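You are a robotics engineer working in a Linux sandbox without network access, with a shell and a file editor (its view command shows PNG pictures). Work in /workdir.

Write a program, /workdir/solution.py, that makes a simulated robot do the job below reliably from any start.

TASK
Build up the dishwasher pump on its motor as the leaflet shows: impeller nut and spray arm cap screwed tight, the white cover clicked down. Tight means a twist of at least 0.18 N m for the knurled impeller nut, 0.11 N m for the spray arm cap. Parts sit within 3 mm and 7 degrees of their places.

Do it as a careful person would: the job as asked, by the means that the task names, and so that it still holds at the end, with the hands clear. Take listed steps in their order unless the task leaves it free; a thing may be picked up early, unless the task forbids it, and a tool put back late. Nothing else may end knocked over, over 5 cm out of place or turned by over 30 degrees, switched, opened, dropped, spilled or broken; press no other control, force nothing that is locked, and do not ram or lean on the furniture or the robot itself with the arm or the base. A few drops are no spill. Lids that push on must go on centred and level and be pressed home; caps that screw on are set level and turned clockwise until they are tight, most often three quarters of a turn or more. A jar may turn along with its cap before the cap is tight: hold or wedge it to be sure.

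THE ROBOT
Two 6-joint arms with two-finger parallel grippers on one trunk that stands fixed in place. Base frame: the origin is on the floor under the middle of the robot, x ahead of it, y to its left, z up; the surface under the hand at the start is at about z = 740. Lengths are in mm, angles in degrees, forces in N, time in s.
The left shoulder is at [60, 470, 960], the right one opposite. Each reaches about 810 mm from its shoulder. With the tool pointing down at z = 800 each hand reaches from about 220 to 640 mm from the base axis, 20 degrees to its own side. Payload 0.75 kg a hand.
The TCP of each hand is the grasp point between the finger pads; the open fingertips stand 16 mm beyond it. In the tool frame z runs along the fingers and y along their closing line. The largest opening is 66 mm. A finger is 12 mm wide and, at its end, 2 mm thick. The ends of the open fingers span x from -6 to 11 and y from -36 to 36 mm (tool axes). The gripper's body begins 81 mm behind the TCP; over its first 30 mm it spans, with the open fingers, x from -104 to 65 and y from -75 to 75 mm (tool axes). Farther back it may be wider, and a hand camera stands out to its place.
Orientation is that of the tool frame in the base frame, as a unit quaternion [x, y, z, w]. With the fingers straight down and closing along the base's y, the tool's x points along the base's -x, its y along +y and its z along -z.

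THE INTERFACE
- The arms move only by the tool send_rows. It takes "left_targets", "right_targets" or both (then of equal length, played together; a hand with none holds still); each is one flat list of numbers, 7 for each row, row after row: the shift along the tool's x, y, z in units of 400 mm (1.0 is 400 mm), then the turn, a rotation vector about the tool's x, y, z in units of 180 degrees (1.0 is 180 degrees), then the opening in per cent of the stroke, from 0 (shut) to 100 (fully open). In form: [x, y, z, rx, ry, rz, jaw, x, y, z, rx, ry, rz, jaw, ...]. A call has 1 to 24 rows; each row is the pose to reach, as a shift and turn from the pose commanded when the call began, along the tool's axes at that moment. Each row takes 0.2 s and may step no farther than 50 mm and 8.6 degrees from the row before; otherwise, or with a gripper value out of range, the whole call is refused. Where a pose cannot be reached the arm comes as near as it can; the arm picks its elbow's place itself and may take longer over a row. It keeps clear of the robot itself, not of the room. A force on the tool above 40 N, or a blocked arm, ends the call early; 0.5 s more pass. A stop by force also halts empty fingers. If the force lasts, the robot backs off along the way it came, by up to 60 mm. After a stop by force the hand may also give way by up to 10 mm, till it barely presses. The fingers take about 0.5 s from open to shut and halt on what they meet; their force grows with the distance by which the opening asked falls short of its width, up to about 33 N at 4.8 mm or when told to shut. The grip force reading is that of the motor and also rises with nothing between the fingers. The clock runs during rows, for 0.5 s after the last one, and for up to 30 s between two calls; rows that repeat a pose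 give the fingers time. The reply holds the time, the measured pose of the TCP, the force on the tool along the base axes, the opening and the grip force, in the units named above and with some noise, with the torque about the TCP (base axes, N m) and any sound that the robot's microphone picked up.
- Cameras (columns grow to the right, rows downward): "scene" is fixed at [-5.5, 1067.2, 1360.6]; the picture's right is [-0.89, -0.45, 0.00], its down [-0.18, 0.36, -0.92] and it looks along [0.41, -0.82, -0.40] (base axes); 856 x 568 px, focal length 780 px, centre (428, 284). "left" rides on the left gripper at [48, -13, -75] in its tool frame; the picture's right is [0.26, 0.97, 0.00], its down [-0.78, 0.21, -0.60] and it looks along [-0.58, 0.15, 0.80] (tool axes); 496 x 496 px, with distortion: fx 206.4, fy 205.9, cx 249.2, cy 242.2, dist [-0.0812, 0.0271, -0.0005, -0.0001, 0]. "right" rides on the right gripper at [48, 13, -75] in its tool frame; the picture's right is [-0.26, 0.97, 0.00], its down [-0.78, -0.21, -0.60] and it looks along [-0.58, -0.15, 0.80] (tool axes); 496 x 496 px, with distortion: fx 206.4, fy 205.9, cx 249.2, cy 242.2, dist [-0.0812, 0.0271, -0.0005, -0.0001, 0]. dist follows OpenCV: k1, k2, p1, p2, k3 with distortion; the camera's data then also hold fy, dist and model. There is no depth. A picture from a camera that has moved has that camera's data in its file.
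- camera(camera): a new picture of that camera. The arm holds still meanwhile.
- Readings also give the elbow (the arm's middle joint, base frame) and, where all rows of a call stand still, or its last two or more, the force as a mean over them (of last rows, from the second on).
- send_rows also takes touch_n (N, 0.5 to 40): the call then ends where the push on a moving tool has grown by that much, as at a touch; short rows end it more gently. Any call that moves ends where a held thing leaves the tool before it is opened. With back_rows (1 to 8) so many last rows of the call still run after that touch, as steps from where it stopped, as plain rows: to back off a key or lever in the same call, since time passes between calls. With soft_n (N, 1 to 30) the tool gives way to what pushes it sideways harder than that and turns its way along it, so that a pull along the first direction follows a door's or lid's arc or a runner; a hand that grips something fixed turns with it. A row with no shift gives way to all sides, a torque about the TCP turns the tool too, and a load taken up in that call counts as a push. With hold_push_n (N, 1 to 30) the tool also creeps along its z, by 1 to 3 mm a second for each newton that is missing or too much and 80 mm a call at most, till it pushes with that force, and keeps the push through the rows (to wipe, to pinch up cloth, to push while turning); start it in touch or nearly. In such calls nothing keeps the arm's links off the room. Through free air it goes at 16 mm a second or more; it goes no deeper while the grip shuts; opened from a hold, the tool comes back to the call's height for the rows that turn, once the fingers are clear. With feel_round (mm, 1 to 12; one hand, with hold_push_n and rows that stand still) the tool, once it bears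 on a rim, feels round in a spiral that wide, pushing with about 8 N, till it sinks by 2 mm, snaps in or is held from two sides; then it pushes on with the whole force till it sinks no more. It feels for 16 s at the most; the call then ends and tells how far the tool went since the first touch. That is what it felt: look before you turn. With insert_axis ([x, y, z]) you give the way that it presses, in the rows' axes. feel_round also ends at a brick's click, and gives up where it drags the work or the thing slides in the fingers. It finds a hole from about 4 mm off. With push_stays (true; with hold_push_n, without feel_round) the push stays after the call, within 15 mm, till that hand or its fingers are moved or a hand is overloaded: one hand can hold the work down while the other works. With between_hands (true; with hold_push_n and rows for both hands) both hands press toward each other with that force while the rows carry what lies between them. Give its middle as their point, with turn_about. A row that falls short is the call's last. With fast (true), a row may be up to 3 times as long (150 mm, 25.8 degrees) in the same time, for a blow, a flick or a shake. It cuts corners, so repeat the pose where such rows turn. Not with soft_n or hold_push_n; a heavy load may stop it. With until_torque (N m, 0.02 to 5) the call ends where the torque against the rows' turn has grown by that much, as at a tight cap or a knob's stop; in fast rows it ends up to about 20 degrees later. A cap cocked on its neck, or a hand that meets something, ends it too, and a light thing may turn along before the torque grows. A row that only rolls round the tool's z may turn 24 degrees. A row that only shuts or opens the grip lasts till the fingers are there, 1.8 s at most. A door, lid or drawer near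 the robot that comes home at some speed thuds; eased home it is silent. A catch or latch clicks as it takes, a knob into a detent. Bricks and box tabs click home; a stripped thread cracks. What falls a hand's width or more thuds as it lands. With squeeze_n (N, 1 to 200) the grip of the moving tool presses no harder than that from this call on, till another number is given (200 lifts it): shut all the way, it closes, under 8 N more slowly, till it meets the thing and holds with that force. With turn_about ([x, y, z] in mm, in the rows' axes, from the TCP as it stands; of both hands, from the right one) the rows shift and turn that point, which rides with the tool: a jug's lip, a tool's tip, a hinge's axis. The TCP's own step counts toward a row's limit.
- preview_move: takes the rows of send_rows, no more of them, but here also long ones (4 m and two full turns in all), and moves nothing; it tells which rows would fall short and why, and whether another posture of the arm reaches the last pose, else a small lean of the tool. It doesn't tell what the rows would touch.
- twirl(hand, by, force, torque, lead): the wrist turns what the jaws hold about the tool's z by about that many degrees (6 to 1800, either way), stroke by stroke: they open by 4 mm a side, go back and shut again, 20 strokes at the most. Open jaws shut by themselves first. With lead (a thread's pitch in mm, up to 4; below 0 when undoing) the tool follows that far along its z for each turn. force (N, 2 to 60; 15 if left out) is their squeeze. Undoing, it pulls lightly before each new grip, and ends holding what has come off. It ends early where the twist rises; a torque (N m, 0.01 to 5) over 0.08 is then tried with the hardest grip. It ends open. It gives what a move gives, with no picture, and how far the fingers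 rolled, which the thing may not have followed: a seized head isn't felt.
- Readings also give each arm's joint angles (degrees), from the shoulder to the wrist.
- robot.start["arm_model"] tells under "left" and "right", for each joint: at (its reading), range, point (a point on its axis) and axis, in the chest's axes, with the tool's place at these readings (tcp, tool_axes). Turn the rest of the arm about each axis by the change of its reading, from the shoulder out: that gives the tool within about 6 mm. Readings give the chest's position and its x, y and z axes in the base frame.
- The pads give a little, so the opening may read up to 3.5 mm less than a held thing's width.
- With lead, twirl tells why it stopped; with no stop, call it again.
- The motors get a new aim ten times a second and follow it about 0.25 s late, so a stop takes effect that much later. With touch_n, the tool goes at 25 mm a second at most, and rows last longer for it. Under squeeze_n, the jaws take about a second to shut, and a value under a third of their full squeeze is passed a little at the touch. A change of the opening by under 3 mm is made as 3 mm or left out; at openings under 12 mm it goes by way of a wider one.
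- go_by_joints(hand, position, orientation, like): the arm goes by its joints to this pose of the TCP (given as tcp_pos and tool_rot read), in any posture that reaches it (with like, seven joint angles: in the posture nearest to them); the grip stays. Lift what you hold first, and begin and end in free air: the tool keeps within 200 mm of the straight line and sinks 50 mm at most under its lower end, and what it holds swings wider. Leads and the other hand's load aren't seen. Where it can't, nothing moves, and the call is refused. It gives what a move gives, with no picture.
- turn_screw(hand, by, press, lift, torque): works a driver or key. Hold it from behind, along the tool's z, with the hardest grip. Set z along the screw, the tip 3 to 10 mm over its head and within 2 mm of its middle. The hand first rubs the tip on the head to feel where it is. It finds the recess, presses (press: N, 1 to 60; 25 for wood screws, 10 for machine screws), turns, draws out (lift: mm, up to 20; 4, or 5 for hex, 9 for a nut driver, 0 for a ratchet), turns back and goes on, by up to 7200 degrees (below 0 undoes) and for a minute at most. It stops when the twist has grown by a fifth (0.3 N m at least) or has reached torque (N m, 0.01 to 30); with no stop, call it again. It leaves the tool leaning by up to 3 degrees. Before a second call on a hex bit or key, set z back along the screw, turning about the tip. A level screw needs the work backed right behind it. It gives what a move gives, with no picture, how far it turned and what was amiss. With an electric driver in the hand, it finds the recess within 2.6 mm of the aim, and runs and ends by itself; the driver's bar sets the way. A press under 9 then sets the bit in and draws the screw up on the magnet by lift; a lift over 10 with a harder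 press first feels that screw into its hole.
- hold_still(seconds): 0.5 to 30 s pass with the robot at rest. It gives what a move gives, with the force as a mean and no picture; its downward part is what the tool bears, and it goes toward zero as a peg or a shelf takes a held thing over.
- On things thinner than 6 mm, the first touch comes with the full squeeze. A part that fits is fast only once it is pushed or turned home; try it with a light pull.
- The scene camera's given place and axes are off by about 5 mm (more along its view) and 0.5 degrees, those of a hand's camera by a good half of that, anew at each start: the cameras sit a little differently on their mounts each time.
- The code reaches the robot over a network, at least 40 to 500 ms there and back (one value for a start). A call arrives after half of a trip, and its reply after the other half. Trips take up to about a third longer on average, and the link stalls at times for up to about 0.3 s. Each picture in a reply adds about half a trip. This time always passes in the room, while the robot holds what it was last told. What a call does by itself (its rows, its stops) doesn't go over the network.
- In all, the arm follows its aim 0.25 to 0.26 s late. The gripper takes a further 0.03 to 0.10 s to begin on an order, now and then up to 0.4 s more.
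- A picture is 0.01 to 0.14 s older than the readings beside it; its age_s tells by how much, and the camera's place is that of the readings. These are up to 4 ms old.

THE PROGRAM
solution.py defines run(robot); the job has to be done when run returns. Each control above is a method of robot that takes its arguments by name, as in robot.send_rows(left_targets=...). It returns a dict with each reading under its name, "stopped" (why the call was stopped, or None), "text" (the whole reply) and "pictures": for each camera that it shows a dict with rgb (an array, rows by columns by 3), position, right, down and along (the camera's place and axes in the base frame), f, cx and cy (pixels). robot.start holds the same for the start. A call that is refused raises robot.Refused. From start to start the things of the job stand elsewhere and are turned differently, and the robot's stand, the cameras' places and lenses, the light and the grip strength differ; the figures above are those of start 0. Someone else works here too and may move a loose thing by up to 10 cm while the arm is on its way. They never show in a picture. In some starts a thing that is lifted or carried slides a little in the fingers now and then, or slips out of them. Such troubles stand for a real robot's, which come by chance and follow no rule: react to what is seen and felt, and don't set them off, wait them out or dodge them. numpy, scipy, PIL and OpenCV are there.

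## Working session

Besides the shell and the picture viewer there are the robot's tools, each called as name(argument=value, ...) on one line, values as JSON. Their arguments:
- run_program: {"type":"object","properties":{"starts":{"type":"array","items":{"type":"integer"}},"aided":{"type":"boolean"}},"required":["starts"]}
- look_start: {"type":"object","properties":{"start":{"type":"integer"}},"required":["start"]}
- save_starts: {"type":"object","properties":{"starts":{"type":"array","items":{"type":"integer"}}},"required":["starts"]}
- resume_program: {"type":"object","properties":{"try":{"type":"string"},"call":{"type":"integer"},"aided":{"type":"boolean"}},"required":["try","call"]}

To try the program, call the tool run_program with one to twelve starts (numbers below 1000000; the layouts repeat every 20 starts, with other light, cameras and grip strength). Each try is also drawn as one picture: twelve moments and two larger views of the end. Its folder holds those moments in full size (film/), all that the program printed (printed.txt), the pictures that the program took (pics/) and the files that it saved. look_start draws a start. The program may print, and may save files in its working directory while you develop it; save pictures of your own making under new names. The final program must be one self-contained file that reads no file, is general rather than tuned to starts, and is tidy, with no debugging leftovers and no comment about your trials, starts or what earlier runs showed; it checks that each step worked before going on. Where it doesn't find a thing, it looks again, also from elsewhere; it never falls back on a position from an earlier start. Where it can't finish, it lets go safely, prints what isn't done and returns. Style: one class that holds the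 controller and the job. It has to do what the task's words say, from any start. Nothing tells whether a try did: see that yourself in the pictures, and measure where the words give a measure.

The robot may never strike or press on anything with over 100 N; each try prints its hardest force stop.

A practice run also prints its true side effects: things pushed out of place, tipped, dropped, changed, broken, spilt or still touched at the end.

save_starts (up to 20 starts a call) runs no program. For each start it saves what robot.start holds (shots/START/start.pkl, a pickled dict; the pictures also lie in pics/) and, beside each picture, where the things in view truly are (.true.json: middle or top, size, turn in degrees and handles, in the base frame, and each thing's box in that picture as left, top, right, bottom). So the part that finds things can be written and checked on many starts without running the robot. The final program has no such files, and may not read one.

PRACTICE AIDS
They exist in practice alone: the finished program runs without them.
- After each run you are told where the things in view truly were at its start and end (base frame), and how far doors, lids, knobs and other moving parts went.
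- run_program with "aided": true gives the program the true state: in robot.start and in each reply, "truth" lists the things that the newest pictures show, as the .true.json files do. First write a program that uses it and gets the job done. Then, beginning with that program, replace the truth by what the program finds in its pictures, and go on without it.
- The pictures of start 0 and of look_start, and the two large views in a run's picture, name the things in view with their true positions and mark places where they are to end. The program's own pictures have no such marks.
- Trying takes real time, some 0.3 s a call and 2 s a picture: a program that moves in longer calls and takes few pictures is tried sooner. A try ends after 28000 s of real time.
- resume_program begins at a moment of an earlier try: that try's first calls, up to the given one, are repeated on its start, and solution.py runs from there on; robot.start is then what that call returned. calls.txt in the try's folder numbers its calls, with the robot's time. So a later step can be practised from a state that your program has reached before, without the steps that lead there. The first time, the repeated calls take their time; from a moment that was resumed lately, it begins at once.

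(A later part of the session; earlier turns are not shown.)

```bash
cd /workdir; cut -c1-150 runs/028_start8/trace.txt | head -130
```

```text
[0] screw nut
[9]   0.6 0.2 113.4 t0.1 (0 0 112 t0) .61 m.77 g65.9 Fz-2
[15]   0.8 -0.0 112.6 t0.2 (0 0 112 t0) .41 m.74 g44.0 Fz1
[18]    shut 24.8 tool miss [-0.1  0.4  0.9] F [1.9, -1.8, -0.2]
[19]   STOP stopped in row 17 (left hand): the torque grew by the amount asked; the commanded pose is now the measured one []
[19]    stroke 182 T [-0.03, 0.02, -0.17] F [0.7, -1.3, -0.2] [ -0.1  -0.3 133.7] gap 24.8
[25]   0.9 -0.1 112.4 t0.2 (0 0 112 t0) .40 m.75 g43.7 Fz-2
[28]    shut 24.3 tool miss [ 0.1 -0.1 -1.9] F [1.9, -3.5, 0.3]
[29]   STOP stopped in row 3 (left hand): the torque grew by the amount asked; the commanded pose is now the measured one []
[29]    stroke 2 T [0.11, 0.12, -0.11] F [1.7, -3.3, 2.7] [  0.2  -0.4 131.7] gap 24.3
[34] check_seat left nut 112
[37]   0.5 0.3 112.6 t0.0 (0 0 112 t0) .61 m.76 g65.9 Fz-1
[37] pick filter 0
[37] close_on left head -14 lean 8
[42]   138.1 343.0 5.3 t0.1 (138 343 4 t0) .77 m.00 g65.9 Fz1
[47]   137.9 343.2 5.3 t0.1 (138 343 4 t0) .69 m.00 g24.2 Fz1
[52]    shut 2.7 tool miss [ 0.1  0.8 -0.9] F [0.6, -0.3, -0.4]
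[55]   137.7 344.2 39.1 t0.3 (137 344 38 t0) .15 m.00 g2.7 Fz-2
[55] TROUBLE the filter sits askew in the fingers
[55] put_back filter
[74] search filter
[78]   137.2 343.9 4.9 t0.1 (137 343 4 t0) .77 m.00 g65.8 Fz-1
[78] found 137.2 343.9 4.9 t0.1 (137 343 4 t0)
[78] pick filter 1
[78] close_on left head -14 lean 8
[81]   137.0 343.8 5.2 t0.4 (137 343 4 t0) .78 m.00 g65.8 Fz2
[86]   136.9 343.8 5.2 t0.2 (137 343 4 t0) .69 m.00 g23.7 Fz2
[91]    shut 2.7 tool miss [-0.   0.7 -0.1] F [-1.5, 0.8, -0.4]
[94]   137.6 345.2 40.1 t0.0 (136 345 39 t0) .06 m.00 g2.7 Fz-2
[94] TROUBLE the filter sits askew in the fingers
[94] put_back filter
```

```bash
cd /workdir && wc -l src/*.py dev/*.py && cat src/a_head.py
```

```text
   222 src/a_head.py
   123 src/b_model.py
   368 src/c_vision.py
   197 src/d_motion.py
   356 src/e_job.py
    41 dev/ba.py
    25 dev/band.py
     5 dev/build.py
    16 dev/cam.py
    40 dev/common.py
     8 dev/crops.py
    85 dev/ex.py
    95 dev/fit.py
    95 dev/harness.py
    37 dev/kfit.py
    81 dev/kin.py
     7 dev/lay.py
    58 dev/m_finger.py
    20 dev/m_motor.py
    28 dev/m_parts.py
     4 dev/miss.py
    10 dev/rec.py
    10 dev/servo.py
    15 dev/servo2.py
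    10 dev/servo3.py
    15 dev/servo4.py
     7 dev/servo5.py
     7 dev/show.py
    11 dev/t1.py
    25 dev/t2.py
    18 dev/t3.py
    21 dev/t4.py
    47 dev/t5.py
    12 dev/t6.py
   113 dev/vis.py
  2232 total
"""Builds up the dishwasher pump on its motor.

Every part is round, so it is found and measured by fitting its circles to the
edges in the hand cameras' pictures.  One Kalman filter holds the poses of the
parts together with the errors of both arms, so each picture also calibrates
the arm that took it.  Lengths are in mm, angles in degrees, forces in N.
"""
import itertools
from types import SimpleNamespace as Record

import cv2
import numpy as np
from scipy.spatial.transform import Rotation

UP = np.array([0., 0., 1.])
HANDS = ('left', 'right')

# The arms.
SIDE = {'left': 1, 'right': -1}
SHOULDER = {hand: np.array([60., 470. * SIDE[hand], 960.]) for hand in HANDS}
LINKS = np.array([[0, 0, 0], [59.5, 0, 300], [0, 0, 300], [0, 0, 0], [0, 0, 199.75], [0, 0, 0]])
JOINT_AXES = (2, 1, 1, 2, 1, 2)
REACH = 588                     # shoulder to wrist, with the elbow still a little bent
# How far a command must lead each joint to move it backward and forward against friction.
LEAD = np.array([[-.17, -.3, -.88, -.17, -.22, -.15], [.17, .55, .1, .17, .2, .15]])
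LEAD_PER_MM = np.outer([-.00467, -.00172], np.eye(6)[1])        # grows with the wrist's reach
LEAST_STEP = np.array([.04, .08, .1, .1, .1, .2])               # a joint rests through smaller ones
LEARNING = np.array([.2, .5, .2, .15, .15, .1])                 # how fast the leads adapt
# Spread of an arm's errors: joint zeros, shift and tilt of its base, play at the tool.
ARM_SPREAD = np.array([1, 1, 1, 3.5, 2, 2, 4, 4, 3, .5, .5, .2, .2, .2, .6, .6, .6])

# One finger in the tool frame with the jaws shut: its sharp edges and its bulk.
FINGER_EDGES = (((-1, .01, 15.3), (4, -.09, 16.1), 5),
                ((-19.13, 4.93, -34), (-2.39, .27, 13), 30),
                ((8.95, 4.35, 12), (13.57, 13.37, -10), 25))
FINGER_HULLS = (((8, 0, 16.8), (8, 2.4, 16.8), (-1.7, 0, 15.1), (-1.7, 2.4, 15.1),
                 (-23, 6, -45), (-23, 45, -45), (17, 5, -27), (17.3, 20.5, -27)),
                tuple((x, y, z) for y in (5.5, 45) for x, z in (
                    (17, -25), (27, -30), (32, -40), (28, -52), (-22, -45), (-30, -70), (10, -70))))
BODY = np.array([(x, y, -81) for x in np.linspace(-104, 65, 15) for y in np.linspace(-75, 75, 13)])
STROKE = 66.

TABLE, TRAY = 740., 744.
SEEN = .28                      # least fit of an outline at which a thing counts as seen
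CLEARLY_SEEN = .42              # the same, where it is not known to be

# The things, measured from the middle of their foot.
#   tubes    solid rings (inner radius, outer radius, bottom, top)
#   circles  sharp edges (radius, height); a negative radius is the edge of a hollow
#   walls    upright outlines (radius, bottom, top)
#   face     a circle on a plain upper face, and the colour there
SHAPES = {
    'motor': Record(
        tubes=((0, 62, 0, 42), (0, 69.8, 42, 46.5), (67, 69.8, 46.5, 56), (34.2, 37.7, 46.5, 70.2),
               (0, 5, 46.5, 111), (0, 3.8, 111, 123)),
        circles=((69.8, 56), (-67, 56), (37.7, 70.2), (-34.2, 70.2), (3.8, 123)),
        walls=(), face=(52, 46.5), colour='black'),
    'seal': Record(
        tubes=((5.45, 14, 1.2, 8.6),), circles=((14, 9), (14.1, 1.2), (-5.45, 8.5)),
        walls=((14.1, 1, 9),), face=(9.7, 9), colour='black'),
    'green impeller': Record(
        tubes=((5.3, 28.8, 0, 2), (5.3, 9.3, 2, 28.7)),
        circles=((29, 2.2), (9.4, 28.7), (-5.2, 28.8)),
        walls=(), face=(20, 3), colour='green'),
    'plate': Record(
        tubes=((10.7, 46, 0, 3), (38, 40.5, 3, 8.6), (10.7, 16.7, 3, 12.4)),
        circles=((46, 3.2), (-38, 8.7), (16.7, 12.3), (-10.7, 12.7)),
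        walls=(), face=(28, 3), colour='pale'),
    'washer': Record(
        tubes=((5.6, 10.6, .8, 7.7),), circles=((10.6, 8), (10.9, .8), (-6, 7.8)),
        walls=((10.7, 1, 8),), face=(8.3, 8), colour='yellow'),
    'blue impeller': Record(
        tubes=((5.3, 30, 0, 1.5), (5.3, 9.3, 1.5, 20)),
        circles=((30.1, 1.5), (9.3, 20), (-5.25, 20)),
        walls=(), face=(20, 3), colour='blue'),
    'nut': Record(
        tubes=((4.3, 12.5, .7, 11.4),), circles=((12.5, 12), (12.7, .7), (-4.25, 11.3)),
        walls=((12.5, 1, 12),), face=(8.5, 12), colour='pale'),
    'filter': Record(
        tubes=((61.5, 65.3, 0, 45),), circles=((65.3, 45), (-61.5, 45)),
        walls=(), face=(63.3, 45), colour='pale'),
    'cover': Record(
        tubes=((0, 46.2, 0, 50), (0, 44.9, 50, 55), (8.5, 12, 55, 101.2)),
        circles=((44.9, 55), (46.3, 0), (12, 101.6), (-8.5, 101)),
        walls=((46.2, 0, 50), (12.2, 64, 100)), face=(32, 56), colour='pale'),
    'ring': Record(
        tubes=((13.3, 19.9, 1.2, 7.7),), circles=((19.8, 8), (20.1, 1.3), (-13.3, 7.5), (-13.2, 1.2)),
        walls=((20, 1, 8),), face=(16.6, 8), colour='red'),
    'spray arm': Record(
        tubes=((13.3, 24.7, .9, 17.2),), circles=((24.7, 17.8), (-13.2, 17), (-13.3, .9)),
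        walls=(), face=(19, 18), colour='pale'),
    'cap': Record(
        tubes=((0, 19.6, 2, 15), (0, 16.9, 15, 22)), circles=((16.9, 22), (19.7, 2)),
        walls=((19.7, 2, 15),), face=(10, 23), colour='black'),
}
SHAPES['lower ring'] = SHAPES['upper ring'] = SHAPES.pop('ring')
BLADE_EDGE = np.linspace((32, 17, 13), (140, 11, 13), 28)       # of the spray arm
BLADE_HEADING = 15              # set down like this, the blades stay clear of both trays

# The parts in the leaflet's order.
#   width, grip   how wide the part is between the pads, and the fingertips' height over its foot
#   onto, mouth   what it goes over, and the height at which it begins to
#   let_go, seat  heights of its foot when the fingers open, and when it is in place
PARTS = {name: Record(**dict(zip(('hand', 'width', 'grip', 'squeeze', 'onto', 'mouth', 'let_go', 'seat'), row)))
         for name, *row in (
             ('seal', 'left', 28, 2, 10, 'motor', 123, 62, 46),
             ('green impeller', 'left', 19, 17, 20, 'motor', 123, 60, 55),
             ('plate', 'left', 33.5, 5, 20, 'motor', 84, 73, 70),
             ('washer', 'left', 22, 2, 20, 'motor', 123, 88, 84),
             ('blue impeller', 'left', 18.5, 13, 20, 'motor', 123, 96, 92),
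             ('nut', 'left', 25.5, 3, 20, 'motor', 123, 118.5, 112),
             ('filter', 'left', 3.8, 29, 20, 'motor', 56, 47.5, 46),
             ('cover', 'right', 24.5, 62, 30, 'motor', 86, 78.5, 74),
             ('lower ring', 'right', 40, 2, 20, 'cover', 176, 137, 133),
             ('spray arm', 'right', 50, 5, 25, 'cover', 176, 144, 141),
             ('upper ring', 'right', 40, 2, 20, 'cover', 176, 162, 159),
             ('cap', 'right', 39.5, 6, 20, 'cover', 177, 173.5, 167))}
# Growth of the twist that ends a stroke, in N m; the wrist runs on by some degrees after it.
TWIST = {'nut': .21, 'cap': .16}

# Where each hand looks from (x, y to its own side, z, lean), first and when something is missing.
SURVEY = ((380, 140, 960, 0), (540, 130, 980, 15), (560, 380, 980, 0), (380, 400, 960, 0))
SEARCH = ((300, 250, 980, 0), (470, 260, 960, 0), (580, 250, 960, 15), (420, 30, 990, 15),
          (480, 480, 960, 0))
PARK = (300, 420, 1000, 20)
ATTEMPTS = 7                    # for each part


class Trouble(Exception):
    """A step did not go as it should; lost names a thing whose place is now in doubt."""

    def __init__(self, message, lost=None):
        super().__init__(message)
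        self.lost = lost


def radius_of(name):
    return max(tube[1] for tube in SHAPES[name].tubes)


def top_of(name):
    return max(tube[3] for tube in SHAPES[name].tubes)


def turn(vector):
    """Rotation matrix of a rotation vector."""
    return cv2.Rodrigues(np.radians(np.asarray(vector, float)))[0]


def turn_of(matrix):
    """Rotation vector of a rotation matrix."""
    return Rotation.from_matrix(matrix).as_rotvec(degrees=True)


def pointing(heading, lean):
    """Tool axes with the fingers down, their tips leaning out along the heading."""
    return turn([0, 0, heading]) @ turn([0, 180 - lean, 0])


def bearing(hand, place):
    """Heading from a hand's shoulder to a place."""
    away = place - SHOULDER[hand]
    return np.degrees(np.arctan2(away[1], away[0]))


def stretch(hand, place, axes):
    """Distance from shoulder to wrist with the tool at this pose."""
    return np.linalg.norm(place - axes @ LINKS[4] - SHOULDER[hand])


def least_lean(hand, place, heading=None):
    """How far the tool has to lean to reach a place."""
    heading = bearing(hand, place) if heading is None else heading
    return next((lean for lean in range(60) if stretch(hand, place, pointing(heading, lean)) <= REACH), 60)


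def unit(vectors):
    return vectors / (np.linalg.norm(vectors, axis=-1, keepdims=True) + 1e-12)


def circle(radius, height, count):
    angle = np.arange(count) * 2 * np.pi / count
    return np.c_[radius * np.cos(angle), radius * np.sin(angle), np.full(count, height)]


def sample(image, pixels, mode=cv2.INTER_LINEAR):
    """The image at a two-dimensional array of pixel positions."""
    return cv2.remap(image, pixels.astype(np.float32), None, mode)


def edge_field(image):
    """Each pixel's edge direction, as its doubled angle, fading to zero off an edge."""
    gx = cv2.Sobel(image, cv2.CV_32F, 1, 0, scale=1 / 8)
    gy = cv2.Sobel(image, cv2.CV_32F, 0, 1, scale=1 / 8)
    power = (gx * gx + gy * gy).mean(2)
    field = np.dstack([(gx * gx - gy * gy).mean(2), 2 * (gx * gy).mean(2)])
    return field / (cv2.dilate(power, np.ones((3, 3), np.uint8)) + 2.5)[..., None]


def doubled(normals):
    return np.stack([normals[..., 0] ** 2 - normals[..., 1] ** 2,
                     2 * normals[..., 0] * normals[..., 1]], -1)


def blocked(points, eye, tubes, margin):
    """Whether the tubes, shrunk by the margin, stand between each point and the eye."""
    ray = eye - points
    rise = np.where(np.abs(ray[:, 2]) < 1e-6, 1e-6, ray[:, 2])
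    a = (ray[:, :2] ** 2).sum(1) + 1e-12
    b = (points[:, :2] * ray[:, :2]).sum(1)
    c = (points[:, :2] ** 2).sum(1)
    hit = np.zeros(len(points), bool)
    for inner, outer, bottom, top in tubes:
        ends = np.sort(np.clip((np.array([[bottom + margin], [top - margin]]) - points[:, 2]) / rise,
                               0, 1), 0)
        along = np.vstack([ends, np.clip(-b / a, *ends)])
        radius = np.sqrt(np.maximum(a * along ** 2 + 2 * b * along + c, 0))
        hit |= ((ends[1] > ends[0]) & (radius[2] < outer - margin)
                & (radius[:2].max(0) > (inner + margin if inner else -1)))
    return hit
```

```bash
cd /workdir && cat src/b_model.py src/c_vision.py
```

```text
class PumpBuilder:
    """The robot's controller and the job."""

    def __init__(self, robot):
        self.robot = robot
        self.reply = robot.start
        # The belief: a block of errors for each arm, then place and tilt of each thing.
        sizes = [(hand, len(ARM_SPREAD)) for hand in HANDS] + [(name, 5) for name in SHAPES]
        ends = np.cumsum([size for _, size in sizes])
        self.slot = {key: np.arange(end - size, end) for (key, size), end in zip(sizes, ends)}
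        self.state = np.zeros(ends[-1])
        self.cov = np.eye(ends[-1])
        self.support = {}           # what carries each known thing: 'table', 'motor' or a hand
        self.attitude = {}          # of a held thing, in the tool frame
        self.spots = {}             # where each part was last seen lying
        self.blade = 0              # heading of the spray arm
        self.done = []              # the parts that are in place
        self.sounds = ''
        self.arms = {}
        for hand in HANDS:
            self.forget(hand, 0, ARM_SPREAD)
            place, axes = self.reading(hand)
            lens_place, lens_axes = self.lens_reading(robot.start['pictures'][hand])
            mount = (axes.T @ (lens_place - place), axes.T @ lens_axes)
            self.arms[hand] = Record(given_mount=mount, mount=mount, jaw=100., last_view=None,
                                     trim=np.zeros((2, 6)), joints=self.joints(hand, place, axes))

    # ------------------------------------------------------------------ kinematics

    @staticmethod
    def chain(hand, joints):
        """Tool pose at these joint angles, and its derivative (shift, then turn)."""
        place, axes, hinges, pivots = SHOULDER[hand], np.eye(3), [], []
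        for angle, axis, link in zip(joints, JOINT_AXES, LINKS):
            hinges.append(axes[:, axis])
            pivots.append(place)
            axes = axes @ turn(np.eye(3)[axis] * angle)
            place = place + axes @ link
        return place, axes, np.c_[np.radians(np.cross(hinges, place - np.array(pivots))), hinges].T

    def solve(self, forward, hand, place, axes, joints, calm=0):
        """Joint angles near the given ones at which forward() gives the pose.

        calm keeps the forearm from rolling far where the wrist is nearly straight.
        """
        weight, calm = np.array([1, 1, 1, 3, 3, 3]), calm * np.eye(6)[3]
        for _ in range(8):
            at, frame = forward(hand, joints)[:2]
            slope = self.chain(hand, joints)[2] * weight[:, None]
            miss = np.r_[place - at, turn_of(axes @ frame.T)] * weight
            step = np.linalg.solve(slope.T @ slope + np.diag(calm + .05), slope.T @ miss - calm * joints)
            joints = joints + step / max(1, np.abs(step).max() / 20)
            if np.abs(step).max() < .005:
                break
        return joints

    def reading(self, hand):
        return (np.array(self.reply[hand + '_tcp_pos'], float),
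                Rotation.from_quat(self.reply[hand + '_tool_rot']).as_matrix())

    @staticmethod
    def lens_reading(picture):
        left, _, right = np.linalg.svd(np.c_[picture['right'], picture['down'], picture['along']])
        return np.array(picture['position'], float), left @ right

    def joints(self, hand, place, axes):
        """The arm's angles as read, refined by the more finely read pose."""
        sign = -SIDE[hand]
        read = np.delete(self.reply[hand + '_joint angles'], 2) * [sign, 1, 1, sign, 1, sign]
        return self.solve(self.chain, hand, place, axes, read)

    def tool(self, hand, joints=None, state=None):
        """Where the tool truly is when its joints read like this."""
        error = (self.state if state is None else state)[self.slot[hand]]
        joints = self.arms[hand].joints if joints is None else joints
        place, axes, _ = self.chain(hand, joints + error[:6])
        base = turn([error[9], error[10], 0])
        place = SHOULDER[hand] + error[6:9] + base @ (place - SHOULDER[hand])
        axes = base @ axes
        return place + axes @ error[14:17], axes @ turn(error[11:14])

    # ------------------------------------------------------------------ belief

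    def forget(self, key, value, spread):
        """Starts a block of the belief afresh."""
        slot = self.slot[key]
        self.state[slot] = value
        self.cov[slot, :] = self.cov[:, slot] = 0
        self.cov[slot, slot] = np.square(spread)

    def loosen(self, key, spread):
        self.cov[self.slot[key], self.slot[key]] += np.square(spread)

    def pose(self, name, state=None):
        """Middle of a thing's foot, and its axes."""
        state = self.state if state is None else state
        own = state[self.slot[name]]
        place, axes, support = own[:3], turn([own[3], own[4], 0]), self.support[name]
        if support == 'motor':
            return place + state[self.slot['motor']][:3], axes
        if support in HANDS:
            origin, frame = self.tool(support, state=state)
            frame = frame @ self.attitude[name]
            return origin + frame @ place, frame @ axes
        return place.copy(), axes

    def foot(self, name):
        return self.pose(name)[0]

    def lay(self, name, place, spread):
        """Notes a thing as standing loose near this place.

        At first the parts lie on the trays; later one may be on the table as well.
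        """
        self.support[name] = 'table'
        slack = (.01, .1) if name == 'motor' else (3, 1) if self.spots else (1.2, .1)
        self.forget(name, [place[0], place[1], TABLE if name == 'motor' else TRAY, 0, 0],
                    [spread, spread, slack[0], slack[1], slack[1]])

    def set_on_motor(self, name, height):
        self.support[name] = 'motor'
        self.forget(name, [0, 0, height, 0, 0], [.5, .5, .5, .3, .3])

    # ------------------------------------------------------------------ pictures

    def view_of(self, hand, picture):
        """Prepares a hand camera's picture; its camera data are the arm's newest reading."""
        arm = self.arms[hand]
        place, axes = self.lens_reading(picture)
        axes = axes @ arm.given_mount[1].T
        place = place - axes @ arm.given_mount[0]
        arm.joints = self.joints(hand, place, axes)
        image = cv2.GaussianBlur(picture['rgb'].astype(np.float32), (0, 0), .7)
        view = Record(hand=hand, joints=arm.joints, image=image, field=edge_field(image),
                      gap=self.reply[hand + '_finger_gap'],
                      matrix=np.array([[picture['f'], 0, picture['cx']],
                                       [0, picture.get('fy', picture['f']), picture['cy']], [0, 0, 1]]),
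                      dist=np.array(picture.get('dist', np.zeros(5)), float))
        view.clear = self.clear_of_fingers(view)
        return view

    def lens(self, view, state=None):
        place, axes = self.tool(view.hand, view.joints, state)
        offset, frame = self.arms[view.hand].mount
        return place + axes @ offset, axes @ frame

    @staticmethod
    def project(view, points):
        """Pixels of points given in the camera's frame."""
        k1, k2, p1, p2, _ = view.dist
        depth = np.maximum(points[..., 2], .3 * np.hypot(points[..., 0], points[..., 1]) + 1e-6)
        x, y = points[..., 0] / depth, points[..., 1] / depth
        square = x * x + y * y
        gain = 1 + k1 * square + k2 * square ** 2
        bent = np.stack([x * gain + 2 * p1 * x * y + p2 * (square + 2 * x * x),
                         y * gain + 2 * p2 * x * y + p1 * (square + 2 * y * y)], -1)
        return bent * view.matrix.diagonal()[:2] + view.matrix[:2, 2]

    def trace(self, view, points, tangents):
        """Edge points in the picture: their pixels and normals, and how they move (in all, and
        along the normals) per mm of shift and degree of turn about the camera's axes."""
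        pixels = self.project(view, points)
        shift = np.stack([self.project(view, points + step) - pixels for step in np.eye(3) * .01], -1) * 100
        along = unit(np.einsum('nij,nj->ni', shift, tangents))
        normals = np.c_[-along[:, 1], along[:, 0]]
        motion = np.dstack([shift, np.radians(np.cross(points[:, None], shift))])
        return Record(pixels=pixels, normals=normals, motion=motion,
                      slope=np.einsum('ni,nij->nj', normals, motion))

    def clear_of_fingers(self, view):
        """Mask of the pixels that the gripper leaves free."""
        offset, frame = self.arms[view.hand].mount
        mask = np.ones(view.image.shape[:2], np.uint8)
        share = np.linspace(0, 1, 12)[:, None, None, None]
        for side, hull in itertools.product((-1, 1), FINGER_HULLS):
            corners = ((np.array(hull) + [0, view.gap / 2, 0]) * [1, side, 1] - offset) @ frame
            points = (corners[:, None] * share + corners * (1 - share)).reshape(-1, 3)
            points = points[points[:, 2] > .45 * np.hypot(points[:, 0], points[:, 1])]
            if len(points) > 2:
                outline = cv2.convexHull(self.project(view, points).round().astype(np.int32))
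                cv2.fillConvexPoly(mask, outline, 0)
        mask[int(.87 * len(mask)):] = 0
        return cv2.erode(mask, np.ones((7, 7), np.uint8), borderValue=0)

    @staticmethod
    def find_edges(view, drawn, window, falling=False):
        """Distance along each normal to the nearest clear edge, and a weight for it."""
        pixels, normals = drawn.pixels, drawn.normals
        steps = np.arange(-window - 1, window + 1.1, .5)
        line = pixels[:, None] + steps[:, None] * normals[:, None]
        across = np.c_[-normals[:, 1], normals[:, 0]][:, None]
        profile = sum(sample(view.image, line + k * across, cv2.INTER_CUBIC) for k in (-1, 0, 1)) / 3
        change = profile[:, 2:] - profile[:, :-2]
        strength = -change.mean(2) if falling else np.sqrt((change ** 2).mean(2))
        before, here, after = strength[:, :-2], strength[:, 1:-1], strength[:, 2:]
        steps = steps[2:-2]
        peaks = np.where((here >= before) & (here > after) & (here > 1.5), here, 0)
        best = np.argmax(np.sqrt(peaks) * np.exp(-(steps / window) ** 2), 1)
        before, here, after, peak = (a[np.arange(len(best)), best] for a in (before, here, after, peaks))
        offset = steps[best] + .25 * np.clip((before - after) / (before - 2 * here + after - 1e-6), -1, 1)
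        return offset, np.minimum(peak / 8, 1) / (1 + (offset / (.35 * window)) ** 2)

    def calibrate_mount(self, views):
        """Finds how a camera sits on its hand from the outlines of the open fingers."""
        arm = self.arms[views[0].hand]
        offset, frame = arm.given_mount

        def outline(view, offset, frame):
            points, tangents = [], []
            for side, (start, end, count) in itertools.product((-1, 1), FINGER_EDGES):
                line = (np.linspace(start, end, count) + [0, view.gap / 2, 0]) * [1, side, 1]
                points.append(line)
                tangents.append(np.gradient(line, axis=0) * side)
            return (np.vstack(points) - offset) @ frame, np.vstack(tangents) @ frame

        shifts = np.array(list(itertools.product(*(np.arange(-n, n + .1, .8) for n in (10, 8, 14)))))
        contrast = 0
        for view in views[-2:]:
            points, tangents = outline(view, offset, frame)
            normals = self.trace(view, points, tangents).normals
            pixels = self.project(view, points + shifts[:, None])
            grey = np.log(view.image.mean(2) + 30)
            step = sample(grey, pixels - 2 * normals) - sample(grey, pixels + 2 * normals)
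            contrast = contrast + np.clip(step, -.2, .6).mean(1)
        error = np.r_[shifts[contrast.argmax()], 0, 0, 0]
        prior = np.diag(1 / np.square([3, 3, 3, .3, .3, .3]))
        for window in (4, 3, 2, 1.5, 1.5, None):
            axes = frame @ turn(-error[3:])
            arm.mount = (offset - axes @ error[:3], axes)
            if window:
                info, pull = prior.copy(), -prior @ error
                for view in views:
                    drawn = self.trace(view, *outline(view, *arm.mount))
                    miss, weight = self.find_edges(view, drawn, window, falling=True)
                    info += 3 * drawn.slope.T @ (drawn.slope * weight[:, None])
                    pull += 3 * drawn.slope.T @ (miss * weight)
                error = error + np.linalg.solve(info, pull)
        for view in views:
            view.clear = self.clear_of_fingers(view)

    # ------------------------------------------------------------------ measuring

    def outline(self, view, name, pose, others=()):
        """The edge points of a thing at this pose that the camera should see, in the thing's frame."""
        shape = SHAPES[name]
        lens_place, lens_axes = self.lens(view)
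        place, axes = pose
        eye = (lens_place - place) @ axes
        points, tangents = [], []
        for radius, height in shape.circles:
            size = abs(radius) * view.matrix[0, 0] / np.linalg.norm(eye - height * UP)
            ring = circle(abs(radius), height, int(np.clip(2.5 * size, 16, 140)))
            points.append(ring)
            tangents.append(np.cross(UP, ring) / radius)
        aside = np.hypot(*eye[:2])
        for (radius, bottom, top), side in itertools.product(shape.walls, (-1, 1)):
            count = int(.4 * (top - bottom) * view.matrix[0, 0] * aside / np.sum((eye - top * UP) ** 2))
            if aside > 1.2 * radius and count:
                angle = np.arctan2(eye[1], eye[0]) + side * np.arccos(radius / aside)
                heights = bottom + (top - bottom) * (np.arange(count) + .5) / count
                points.append(radius * np.array([np.cos(angle), np.sin(angle), 0]) + heights[:, None] * UP)
                tangents.append(np.tile(side * UP, (count, 1)))
        points, tangents = np.vstack(points), np.vstack(tangents)
        facing = ~blocked(points, eye, shape.tubes, .25)
        points, tangents = points[facing], tangents[facing]
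        world = place + points @ axes.T
        seen = sample(view.clear, self.project(view, (world - lens_place) @ lens_axes)[None],
                      cv2.INTER_NEAREST)[0] > 0
        for other in others:
            if other != name and seen.any():
                origin, frame = self.pose(other)
                seen &= ~blocked((world - origin) @ frame, (lens_place - origin) @ frame,
                                 SHAPES[other].tubes, .2)
        return Record(points=points[seen], tangents=tangents[seen], share=seen.mean())

    def draw(self, view, outline, pose):
        lens_place, lens_axes = self.lens(view)
        frame = lens_axes.T @ pose[1]
        return self.trace(view, outline.points @ frame.T + (pose[0] - lens_place) @ lens_axes,
                          outline.tangents @ frame.T)

    @staticmethod
    def agreement(view, pixels, normals):
        """How well the picture's edges run along each outline, from 0 to 1."""
        return (sample(view.field, pixels) * doubled(normals)).sum(2).mean(1)

    def match(self, view, drawn, cov, limit):
        """The likely change of pose that best lays an outline on the picture's edges, and its fit.

        The search covers the three ways in which the outline is least certain, up to limit pixels.
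        """
        few = slice(None, None, len(drawn.pixels) // 120 + 1)
        motion = drawn.motion[few]
        root = np.linalg.cholesky(cov + 1e-6 * np.eye(6))
        _, sizes, ways = np.linalg.svd(motion.reshape(-1, 6) @ root / np.sqrt(len(motion)), False)
        spans = np.minimum(2.7 * sizes[:3] + [1, 1, 0], limit)
        pace = max(.6, np.cbrt(np.prod(np.maximum(spans, 1)) / 2000))
        grid = np.stack(np.meshgrid(*(pace * np.arange(-n, n + 1) for n in spans // pace)), -1).reshape(-1, 3)
        far = ((grid / spans) ** 2).sum(1)
        changes = (grid[far <= 1] / sizes[:3]) @ ways[:3] @ root.T
        fits = self.agreement(view, drawn.pixels[few] + np.tensordot(changes, motion, (1, 2)), drawn.normals[few])
        best = np.argmax(fits - .05 * far[far <= 1])
        return changes[best], fits[best]

    def sensitivity(self, view, name):
        """How a thing shifts and turns in the camera's frame with each entry of the state."""
        def relative(state):
            (lens_place, lens_axes), (place, axes) = self.lens(view, state), self.pose(name, state)
            return (place - lens_place) @ lens_axes, lens_axes.T @ axes

        support = self.support[name]
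        keys = {name} if support == view.hand else {name, view.hand, support} - {'table'}
        place, axes = relative(self.state)
        slope = np.zeros((6, len(self.state)))
        for index in np.concatenate([self.slot[key] for key in keys]):
            state = self.state.copy()
            state[index] += .01
            moved, turned = relative(state)
            spin = turned @ axes.T
            spin = (spin - spin.T)[[2, 0, 1], [1, 2, 0]] / 2
            slope[:, index] = 100 * np.r_[moved - place - np.cross(spin, place), np.degrees(spin)]
        return slope

    def measure(self, view, names=None, search=24):
        """Corrects the belief by a picture of these things, or of all that are not in a hand.

        Gives the fit of each one that should be in view.
        """
        arm = self.arms[view.hand]
        if arm.last_view is not view:
            moved = 99 if arm.last_view is None else np.abs(view.joints - arm.last_view.joints).max()
            keep = .9 * np.exp(-moved / 25)
            play = self.slot[view.hand][11:]
            self.state[play] *= keep
            self.cov[play, :] *= keep
            self.cov[:, play] *= keep
            self.cov[play, play] += (1 - keep ** 2) * ARM_SPREAD[11:] ** 2
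            arm.last_view = view
        fits, used = {}, {}
        for name in names or [name for name in self.support if self.support[name] not in HANDS]:
            pose = self.pose(name)
            if np.linalg.norm(pose[0] - self.lens(view)[0]) > 480:
                continue
            outline = self.outline(view, name, pose, self.support)
            if len(outline.points) < 16 or outline.share < .25:
                continue
            drawn = self.draw(view, outline, pose)
            outline.slope = self.sensitivity(view, name)
            change, fits[name] = self.match(view, drawn, outline.slope @ self.cov @ outline.slope.T, search)
            if fits[name] > SEEN:
                outline.miss = drawn.slope @ change
                used[name] = outline
        start, prior = self.state.copy(), np.linalg.inv(self.cov)
        info = prior
        for window in (None, 3, 2, 1.5, 1.5) if used else ():
            info, pull = prior.copy(), prior @ (start - self.state)
            for name, outline in used.items():
                drawn = self.draw(view, outline, self.pose(name))
                if window:
                    miss, weight = self.find_edges(view, drawn, window)
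                else:
                    miss, weight = outline.miss, np.full(len(outline.miss), .5)
                weight = weight * min(1, 40 / len(weight)) / .4 ** 2
                # Blur makes a thing look a little larger or smaller; that swelling is solved away.
                slope = np.c_[drawn.slope, np.ones(len(miss)), miss]
                sums = slope.T @ (slope * weight[:, None])
                sums -= np.outer(sums[6], sums[6]) / (sums[6, 6] + 1 / .25 ** 2)
                info += outline.slope.T @ sums[:6, :6] @ outline.slope
                pull += outline.slope.T @ sums[:6, 7]
            self.state = self.state + np.linalg.solve(info, pull)
        self.cov = np.linalg.inv(info)
        for name, outline in used.items():
            fits[name] = self.fit_of(view, name, outline)
        return fits

    def fit_of(self, view, name, outline=None):
        """How well a picture shows a thing just where it is believed to be."""
        outline = outline or self.outline(view, name, self.pose(name), self.support)
        if len(outline.points) < 16:
            return 0
        drawn = self.draw(view, outline, self.pose(name))
        return self.agreement(view, drawn.pixels[None], drawn.normals)[0]

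    def follow(self, view, name):
        """Measures a part anew where the picture shows that it has shifted.  Gives its fit."""
        fit = self.fit_of(view, name)
        for slack in (1, 4):
            kept = self.state.copy(), self.cov.copy()
            self.doubt(name, slack)
            better = self.measure(view, [name]).get(name, 0)
            if better > max(fit + .1, SEEN):
                fit = better
            else:
                self.state, self.cov = kept
        return fit

    # ------------------------------------------------------------------ finding

    def colour_fits(self, view, name, place):
        """Whether a thing standing here would have its colour in the picture."""
        shape = SHAPES[name]
        lens_place, lens_axes = self.lens(view)
        colours = []
        for ring in (shape.face, (1.3 * radius_of(name) + 8, 0)):
            pixels = self.project(view, (place + circle(*ring, 32) - lens_place) @ lens_axes)[None]
            free = sample(view.clear, pixels, cv2.INTER_NEAREST) > 0
            if not free.any():
                return False
            colours.append(np.median(sample(view.image, pixels)[free], 0) + 1)
        (red, green, blue), light = colours[0], colours[0].sum() / colours[1].sum()
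        grey = colours[0].max() < 1.28 * colours[0].min()
        return {'black': grey and light < .78,
                'pale': grey and light > .95,
                'green': green > 1.1 * max(red, blue),
                'blue': blue > 1.45 * red and blue > 1.2 * green,
                'yellow': blue < .8 * green and .95 * green < red < 1.33 * green and light > .8,
                'red': red > 1.33 * max(green, blue)}[shape.colour]

    def candidates(self, view, name, low, high):
        """Places within a rectangle of the table where the picture shows circles like the thing's."""
        shape, cell = SHAPES[name], 1.25
        lens_place, lens_axes = self.lens(view)
        rim = radius_of(name) + 5
        corner = np.array(low) - rim
        size = tuple(((np.array(high) + rim - corner) / cell).astype(int))
        ground = TABLE if name == 'motor' else TRAY
        votes = 0
        for height in {height for _, height in shape.circles}:
            plane = lens_axes.T @ np.c_[[cell, 0, 0], [0, cell, 0], np.r_[corner, ground + height] - lens_place]
            maps = cv2.initUndistortRectifyMap(view.matrix, view.dist, np.linalg.inv(plane), np.eye(3),
                                               size, cv2.CV_32FC1)
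            field = edge_field(cv2.remap(view.image, *maps, cv2.INTER_LINEAR))
            field *= cv2.remap(view.clear, *maps, cv2.INTER_NEAREST)[..., None]
            for radius in (abs(r) / cell for r, z in shape.circles if z == height):
                half = int(radius) + 2
                grid = np.dstack(np.meshgrid(*[np.arange(-half, half + 1.)] * 2))
                band = np.exp(-(np.linalg.norm(grid, axis=2) - radius) ** 2)
                kernel = doubled(unit(grid)) * (band / band.sum() * np.sqrt(radius))[..., None]
                votes = votes + sum(cv2.filter2D(field[..., k], -1, kernel[..., k]) for k in (0, 1))
        peaks = np.argwhere((votes == cv2.dilate(votes, np.ones((9, 9), np.uint8))) & (votes > 0))
        peaks = peaks[np.argsort(-votes[tuple(peaks.T)])]
        places = [np.r_[corner + cell * peak[::-1], ground] for peak in peaks[:40]]
        return [p for p in places if (p[:2] > low).all() and (p[:2] < high).all()]

    def find(self, name, views, low, high):
        """Searches the pictures for a thing that stands free of the known ones, and measures it."""
        others = [other for other in self.support if other != name]
        sightings = []
        for view in views:
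            for place in self.candidates(view, name, low, high)[:15]:
                pose = (place, np.eye(3))
                if any(np.linalg.norm((self.foot(other) - place)[:2]) < .8 * (radius_of(other) + radius_of(name))
                       for other in others if self.support[other] == 'table'):
                    continue
                outline = self.outline(view, name, pose, others)
                if len(outline.points) >= 12 and outline.share > .5 and self.colour_fits(view, name, place):
                    fit = self.match(view, self.draw(view, outline, pose), np.diag([1, 1, 1, 0, 0, 0]), 2)[1]
                    if fit > SEEN:
                        sightings.append(Record(view=view, place=place, score=(fit - SEEN) * outline.share))
        for sighting in sightings:
            near = [s for s in sightings if np.linalg.norm(s.place - sighting.place) < 30]
            sighting.backing = 2 * sighting.score + sum(
                max([s.score for s in near if s.view is view], default=0) for view in views)
        best = max(sightings, key=lambda sighting: sighting.backing, default=None)
        if best is None or best.score < .15:
            return False
        self.lay(name, best.place, 40)
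        self.measure(best.view, [name], search=3)
        for view in views:
            if view is not best.view:
                self.measure(view, [name])
        if name == 'spray arm':
            self.find_blades(views)
        return True

    def find_blades(self, views):
        """Finds the direction in which the spray arm lies."""
        points = np.vstack([BLADE_EDGE * [x, y, 1] for x in (-1, 1) for y in (-1, 1)])
        hub, lenses = self.foot('spray arm'), [self.lens(view) for view in views]

        def fit(heading):
            axes, total = turn([0, 0, heading]), 0
            for view, (lens_place, lens_axes) in zip(views, lenses):
                drawn = self.trace(view, (hub + points @ axes.T - lens_place) @ lens_axes,
                                   np.tile(axes[:, 0] @ lens_axes, (len(points), 1)))
                free = sample(view.clear, drawn.pixels[None], cv2.INTER_NEAREST)[0]
                total += self.agreement(view, drawn.pixels[None], drawn.normals * free[:, None])[0]
            return total

        self.blade = max(bearing(views[0].hand, hub) + np.arange(-90, 90, .5), key=fit)
```

```bash
cd /workdir && cat src/d_motion.py
```

```text
    # ------------------------------------------------------------------ moving

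    def call(self, control, **arguments):
        """Runs one control of the robot and takes in its readings.  Gives the reason for a stop."""
        try:
            self.reply = getattr(self.robot, control)(**arguments)
        except self.robot.Refused as refusal:
            raise Trouble(f'a move was refused: {refusal}') from refusal
        self.sounds += ' '.join(line for line in self.reply['text'].splitlines() if 'heard' in line)
        for hand, arm in self.arms.items():
            arm.joints = self.joints(hand, *self.reading(hand))
        return self.reply['stopped']

    def drive(self, hand, joints, touching=False):
        """Takes an arm to these angles, leading each joint by its friction.

        What the joints miss by in free air corrects the leads.
        """
        arm, sign = self.arms[hand], -SIDE[hand]
        place, axes, _ = self.chain(hand, joints)
        reach = np.hypot(*(place - axes @ LINKS[4] - SHOULDER[hand])[:2])
        backward, forward = LEAD + LEAD_PER_MM * reach + arm.trim
        way = np.clip((joints - arm.joints) / LEAST_STEP, -1, 1)
        aim = joints + (forward + backward) / 2 + way * (forward - backward) / 2
        place, axes, _ = self.chain(hand, aim)
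        stopped = self.call('go_by_joints', hand=hand, position=place.tolist(),
                            orientation=Rotation.from_matrix(axes).as_quat().tolist(),
                            like=np.insert(aim * [sign, 1, 1, sign, 1, sign], 2, 0).tolist())
        if stopped:
            raise Trouble(stopped)
        if not touching:
            miss = np.clip(joints - arm.joints, -.5, .5) * [way == -1, way == 1]
            arm.trim = np.clip(arm.trim + LEARNING * miss, -.8, .8)

    def relax(self, hand):
        """Lets an arm rest where it has got to, pressing on nothing."""
        self.drive(hand, self.arms[hand].joints)

    def move(self, hand, place, axes, step=120, touching=False):
        """Takes the tool along a straight line to a pose."""
        start, frame = self.tool(hand)
        swing = turn_of(frame.T @ axes)
        count = int(max(np.linalg.norm(place - start) / step, np.linalg.norm(swing) / 30)) + 1
        for share in np.arange(1, count + 1) / count:
            self.drive(hand, self.solve(self.tool, hand, start + share * (place - start),
                                        frame @ turn(share * swing), self.arms[hand].joints, calm=.06), touching)

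    def send(self, hand, rolls, **options):
        """Sends rows that only roll the tool and work its jaws.  Gives the reason for a stop."""
        rows = [float(x) for roll in rolls for x in (0, 0, 0, 0, 0, roll / 180, self.arms[hand].jaw)]
        return self.call('send_rows', **{hand + '_targets': rows}, **options)

    def set_jaws(self, hand, gap, **options):
        jaw = float(np.clip(100 * gap / STROKE, 0, 100))
        if jaw != self.arms[hand].jaw or options:
            self.relax(hand)
            self.arms[hand].jaw = jaw
            self.send(hand, [0, 0], **options)

    def gap(self, hand):
        return self.reply[hand + '_finger_gap']

    @staticmethod
    def nearest_hand(place):
        return min(HANDS, key=lambda hand: np.linalg.norm(place - SHOULDER[hand]))

    def held(self, hand):
        return next((name for name, support in self.support.items() if support == hand), None)

    def safe_height(self, hand):
        """Height at which the tool, with what it holds, passes over everything."""
        held = self.held(hand)
        hang = max(18, self.tool(hand)[0][2] - self.foot(held)[2] if held else 0)
        tops = [self.foot(name)[2] + top_of(name) for name in self.support if name != held]
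        return max(tops + [TABLE + top_of('motor')] + [TABLE + PARTS[n].seat + top_of(n) for n in self.done]) + hang + 24

    def above(self, hand, place, axes):
        """A pose raised to a safe height, and drawn in if it is out of reach there."""
        place = np.r_[place[:2], max(place[2], self.safe_height(hand))]
        while stretch(hand, place, axes) > REACH + 6:
            place[:2] += 2 * unit(SHOULDER[hand][:2] - place[:2])
        return place, axes

    def rise(self, hand):
        if self.tool(hand)[0][2] < self.safe_height(hand) - 5:
            self.move(hand, *self.above(hand, *self.tool(hand)), step=50)

    def travel(self, hand, place, axes):
        """Goes up, across and down to a pose; an empty hand opens wide on the way."""
        self.rise(hand)
        if not self.held(hand):
            self.set_jaws(hand, STROKE)
        if place[2] < self.safe_height(hand) - 5:
            self.move(hand, *self.above(hand, place, axes))
        self.move(hand, place, axes)

    def station(self, hand, x, y, z, lean):
        place = np.array([x, y * SIDE[hand], z], float)
        self.travel(hand, place, pointing(bearing(hand, place), lean))

    def take_turn(self, hand):
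        """Parks the other hand, if it is not parked yet."""
        other = HANDS[hand == 'left']
        if np.linalg.norm(self.tool(other)[0] - np.multiply(PARK[:3], [1, SIDE[other], 1])) > 60:
            self.station(other, *PARK)

    # ------------------------------------------------------------------ looking

    def picture(self, hand):
        return self.view_of(hand, self.robot.camera(camera=hand)['pictures'][hand])

    def doubt(self, name, slack):
        """Allows that a thing has shifted by about so many mm, in the ways that it can."""
        ways = {'table': (1, 1, 0, 0, 0), 'motor': (.15, .15, 1, .7, .7)}.get(self.support[name], (.8, .3, 1, .5, 2))
        self.loosen(name, slack * np.array(ways))

    def check(self, view, slack):
        """Whether a picture shows these things, each within about so many mm of its believed place."""
        for name in slack:
            self.doubt(name, slack[name])
        fits = self.measure(view)
        return all(fits.get(name, 0) > SEEN for name in slack)

    def region(self, name):
        """The corners of the part of the table on which a thing can be."""
        if name == 'motor':
            return (230, -230), (730, 230)
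        return ((200, -180), (780, 560)) if PARTS[name].hand == 'left' else ((200, -600), (780, 180))

    def survey(self):
        """Looks over the table with both hands and finds the motor and the parts."""
        for hand in reversed(HANDS):
            views = []
            for station in SURVEY:
                self.station(hand, *station)
                views.append(self.picture(hand))
            self.station(hand, *PARK)
            self.calibrate_mount(views)
            names = [name for name in PARTS if PARTS[name].hand == hand] + ['motor'] * ('motor' not in self.support)
            for name in sorted(names, key=lambda n: (SHAPES[n].colour in ('pale', 'black'), -radius_of(n))):
                self.find(name, views, *self.region(name))
            for view in views:
                self.measure(view)
        self.spots = {name: self.foot(name) for name in self.support if name in PARTS}

    def search_table(self, name, near):
        """Looks for a thing on the table from more and more places.  Gives whether it is found."""
        hand = self.nearest_hand(near) if name == 'motor' else PARTS[name].hand
        x, y = near[0], near[1] * SIDE[hand]
        lean = least_lean(hand, np.r_[near[:2], 980])
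        stations = sorted(SURVEY + SEARCH, key=lambda station: np.hypot(station[0] - x, station[1] - y))
        self.take_turn(hand)
        views = []
        for station in [(x, y, 980, lean)] * (lean < 35) + stations:
            self.station(hand, *station)
            views.append(self.picture(hand))
            self.measure(views[-1])
            if self.find(name, views[-3:], *self.region(name)):
                return True
        return False

    def search_stack(self, name):
        """Looks for a part at any height on the shaft or tower.  Gives whether it is found."""
        part, hand = PARTS[name], PARTS[name].hand
        for _ in range(2):
            place = np.r_[self.foot('motor')[:2], TABLE + part.mouth + top_of(name) + 35]
            place[2] = max(place[2], self.safe_height(hand))
            self.take_turn(hand)
            self.travel(hand, place, pointing(bearing(hand, place), least_lean(hand, place)))
            view = self.picture(hand)
            if self.check(view, {'motor': 4}):
                break
            self.search('motor')

        def fit(height):
            self.set_on_motor(name, height)
            return self.fit_of(view, name)

        self.set_on_motor(name, max(np.arange(part.seat, part.mouth + 6), key=fit))
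        if self.follow(view, name) < CLEARLY_SEEN:
            del self.support[name]
        return name in self.support

    def search(self, name):
        """Finds a thing whose place is in doubt."""
        near = self.foot(name) if name in self.support else self.spots.get(name, np.array([450, 0, TABLE]))
        self.support = {other: on for other, on in self.support.items() if name not in (other, on)}
        if name == 'motor':
            found = self.search_table(name, near)
            self.support.update(dict.fromkeys(self.done if found else (), 'motor'))
        elif np.hypot(*(near - self.foot('motor'))[:2]) < 100:
            found = self.search_stack(name) or self.search_table(name, near)
        else:
            found = self.search_table(name, near) or self.search_stack(name)
        if not found:
            raise Trouble(f'the {name} is nowhere to be seen', name)
```

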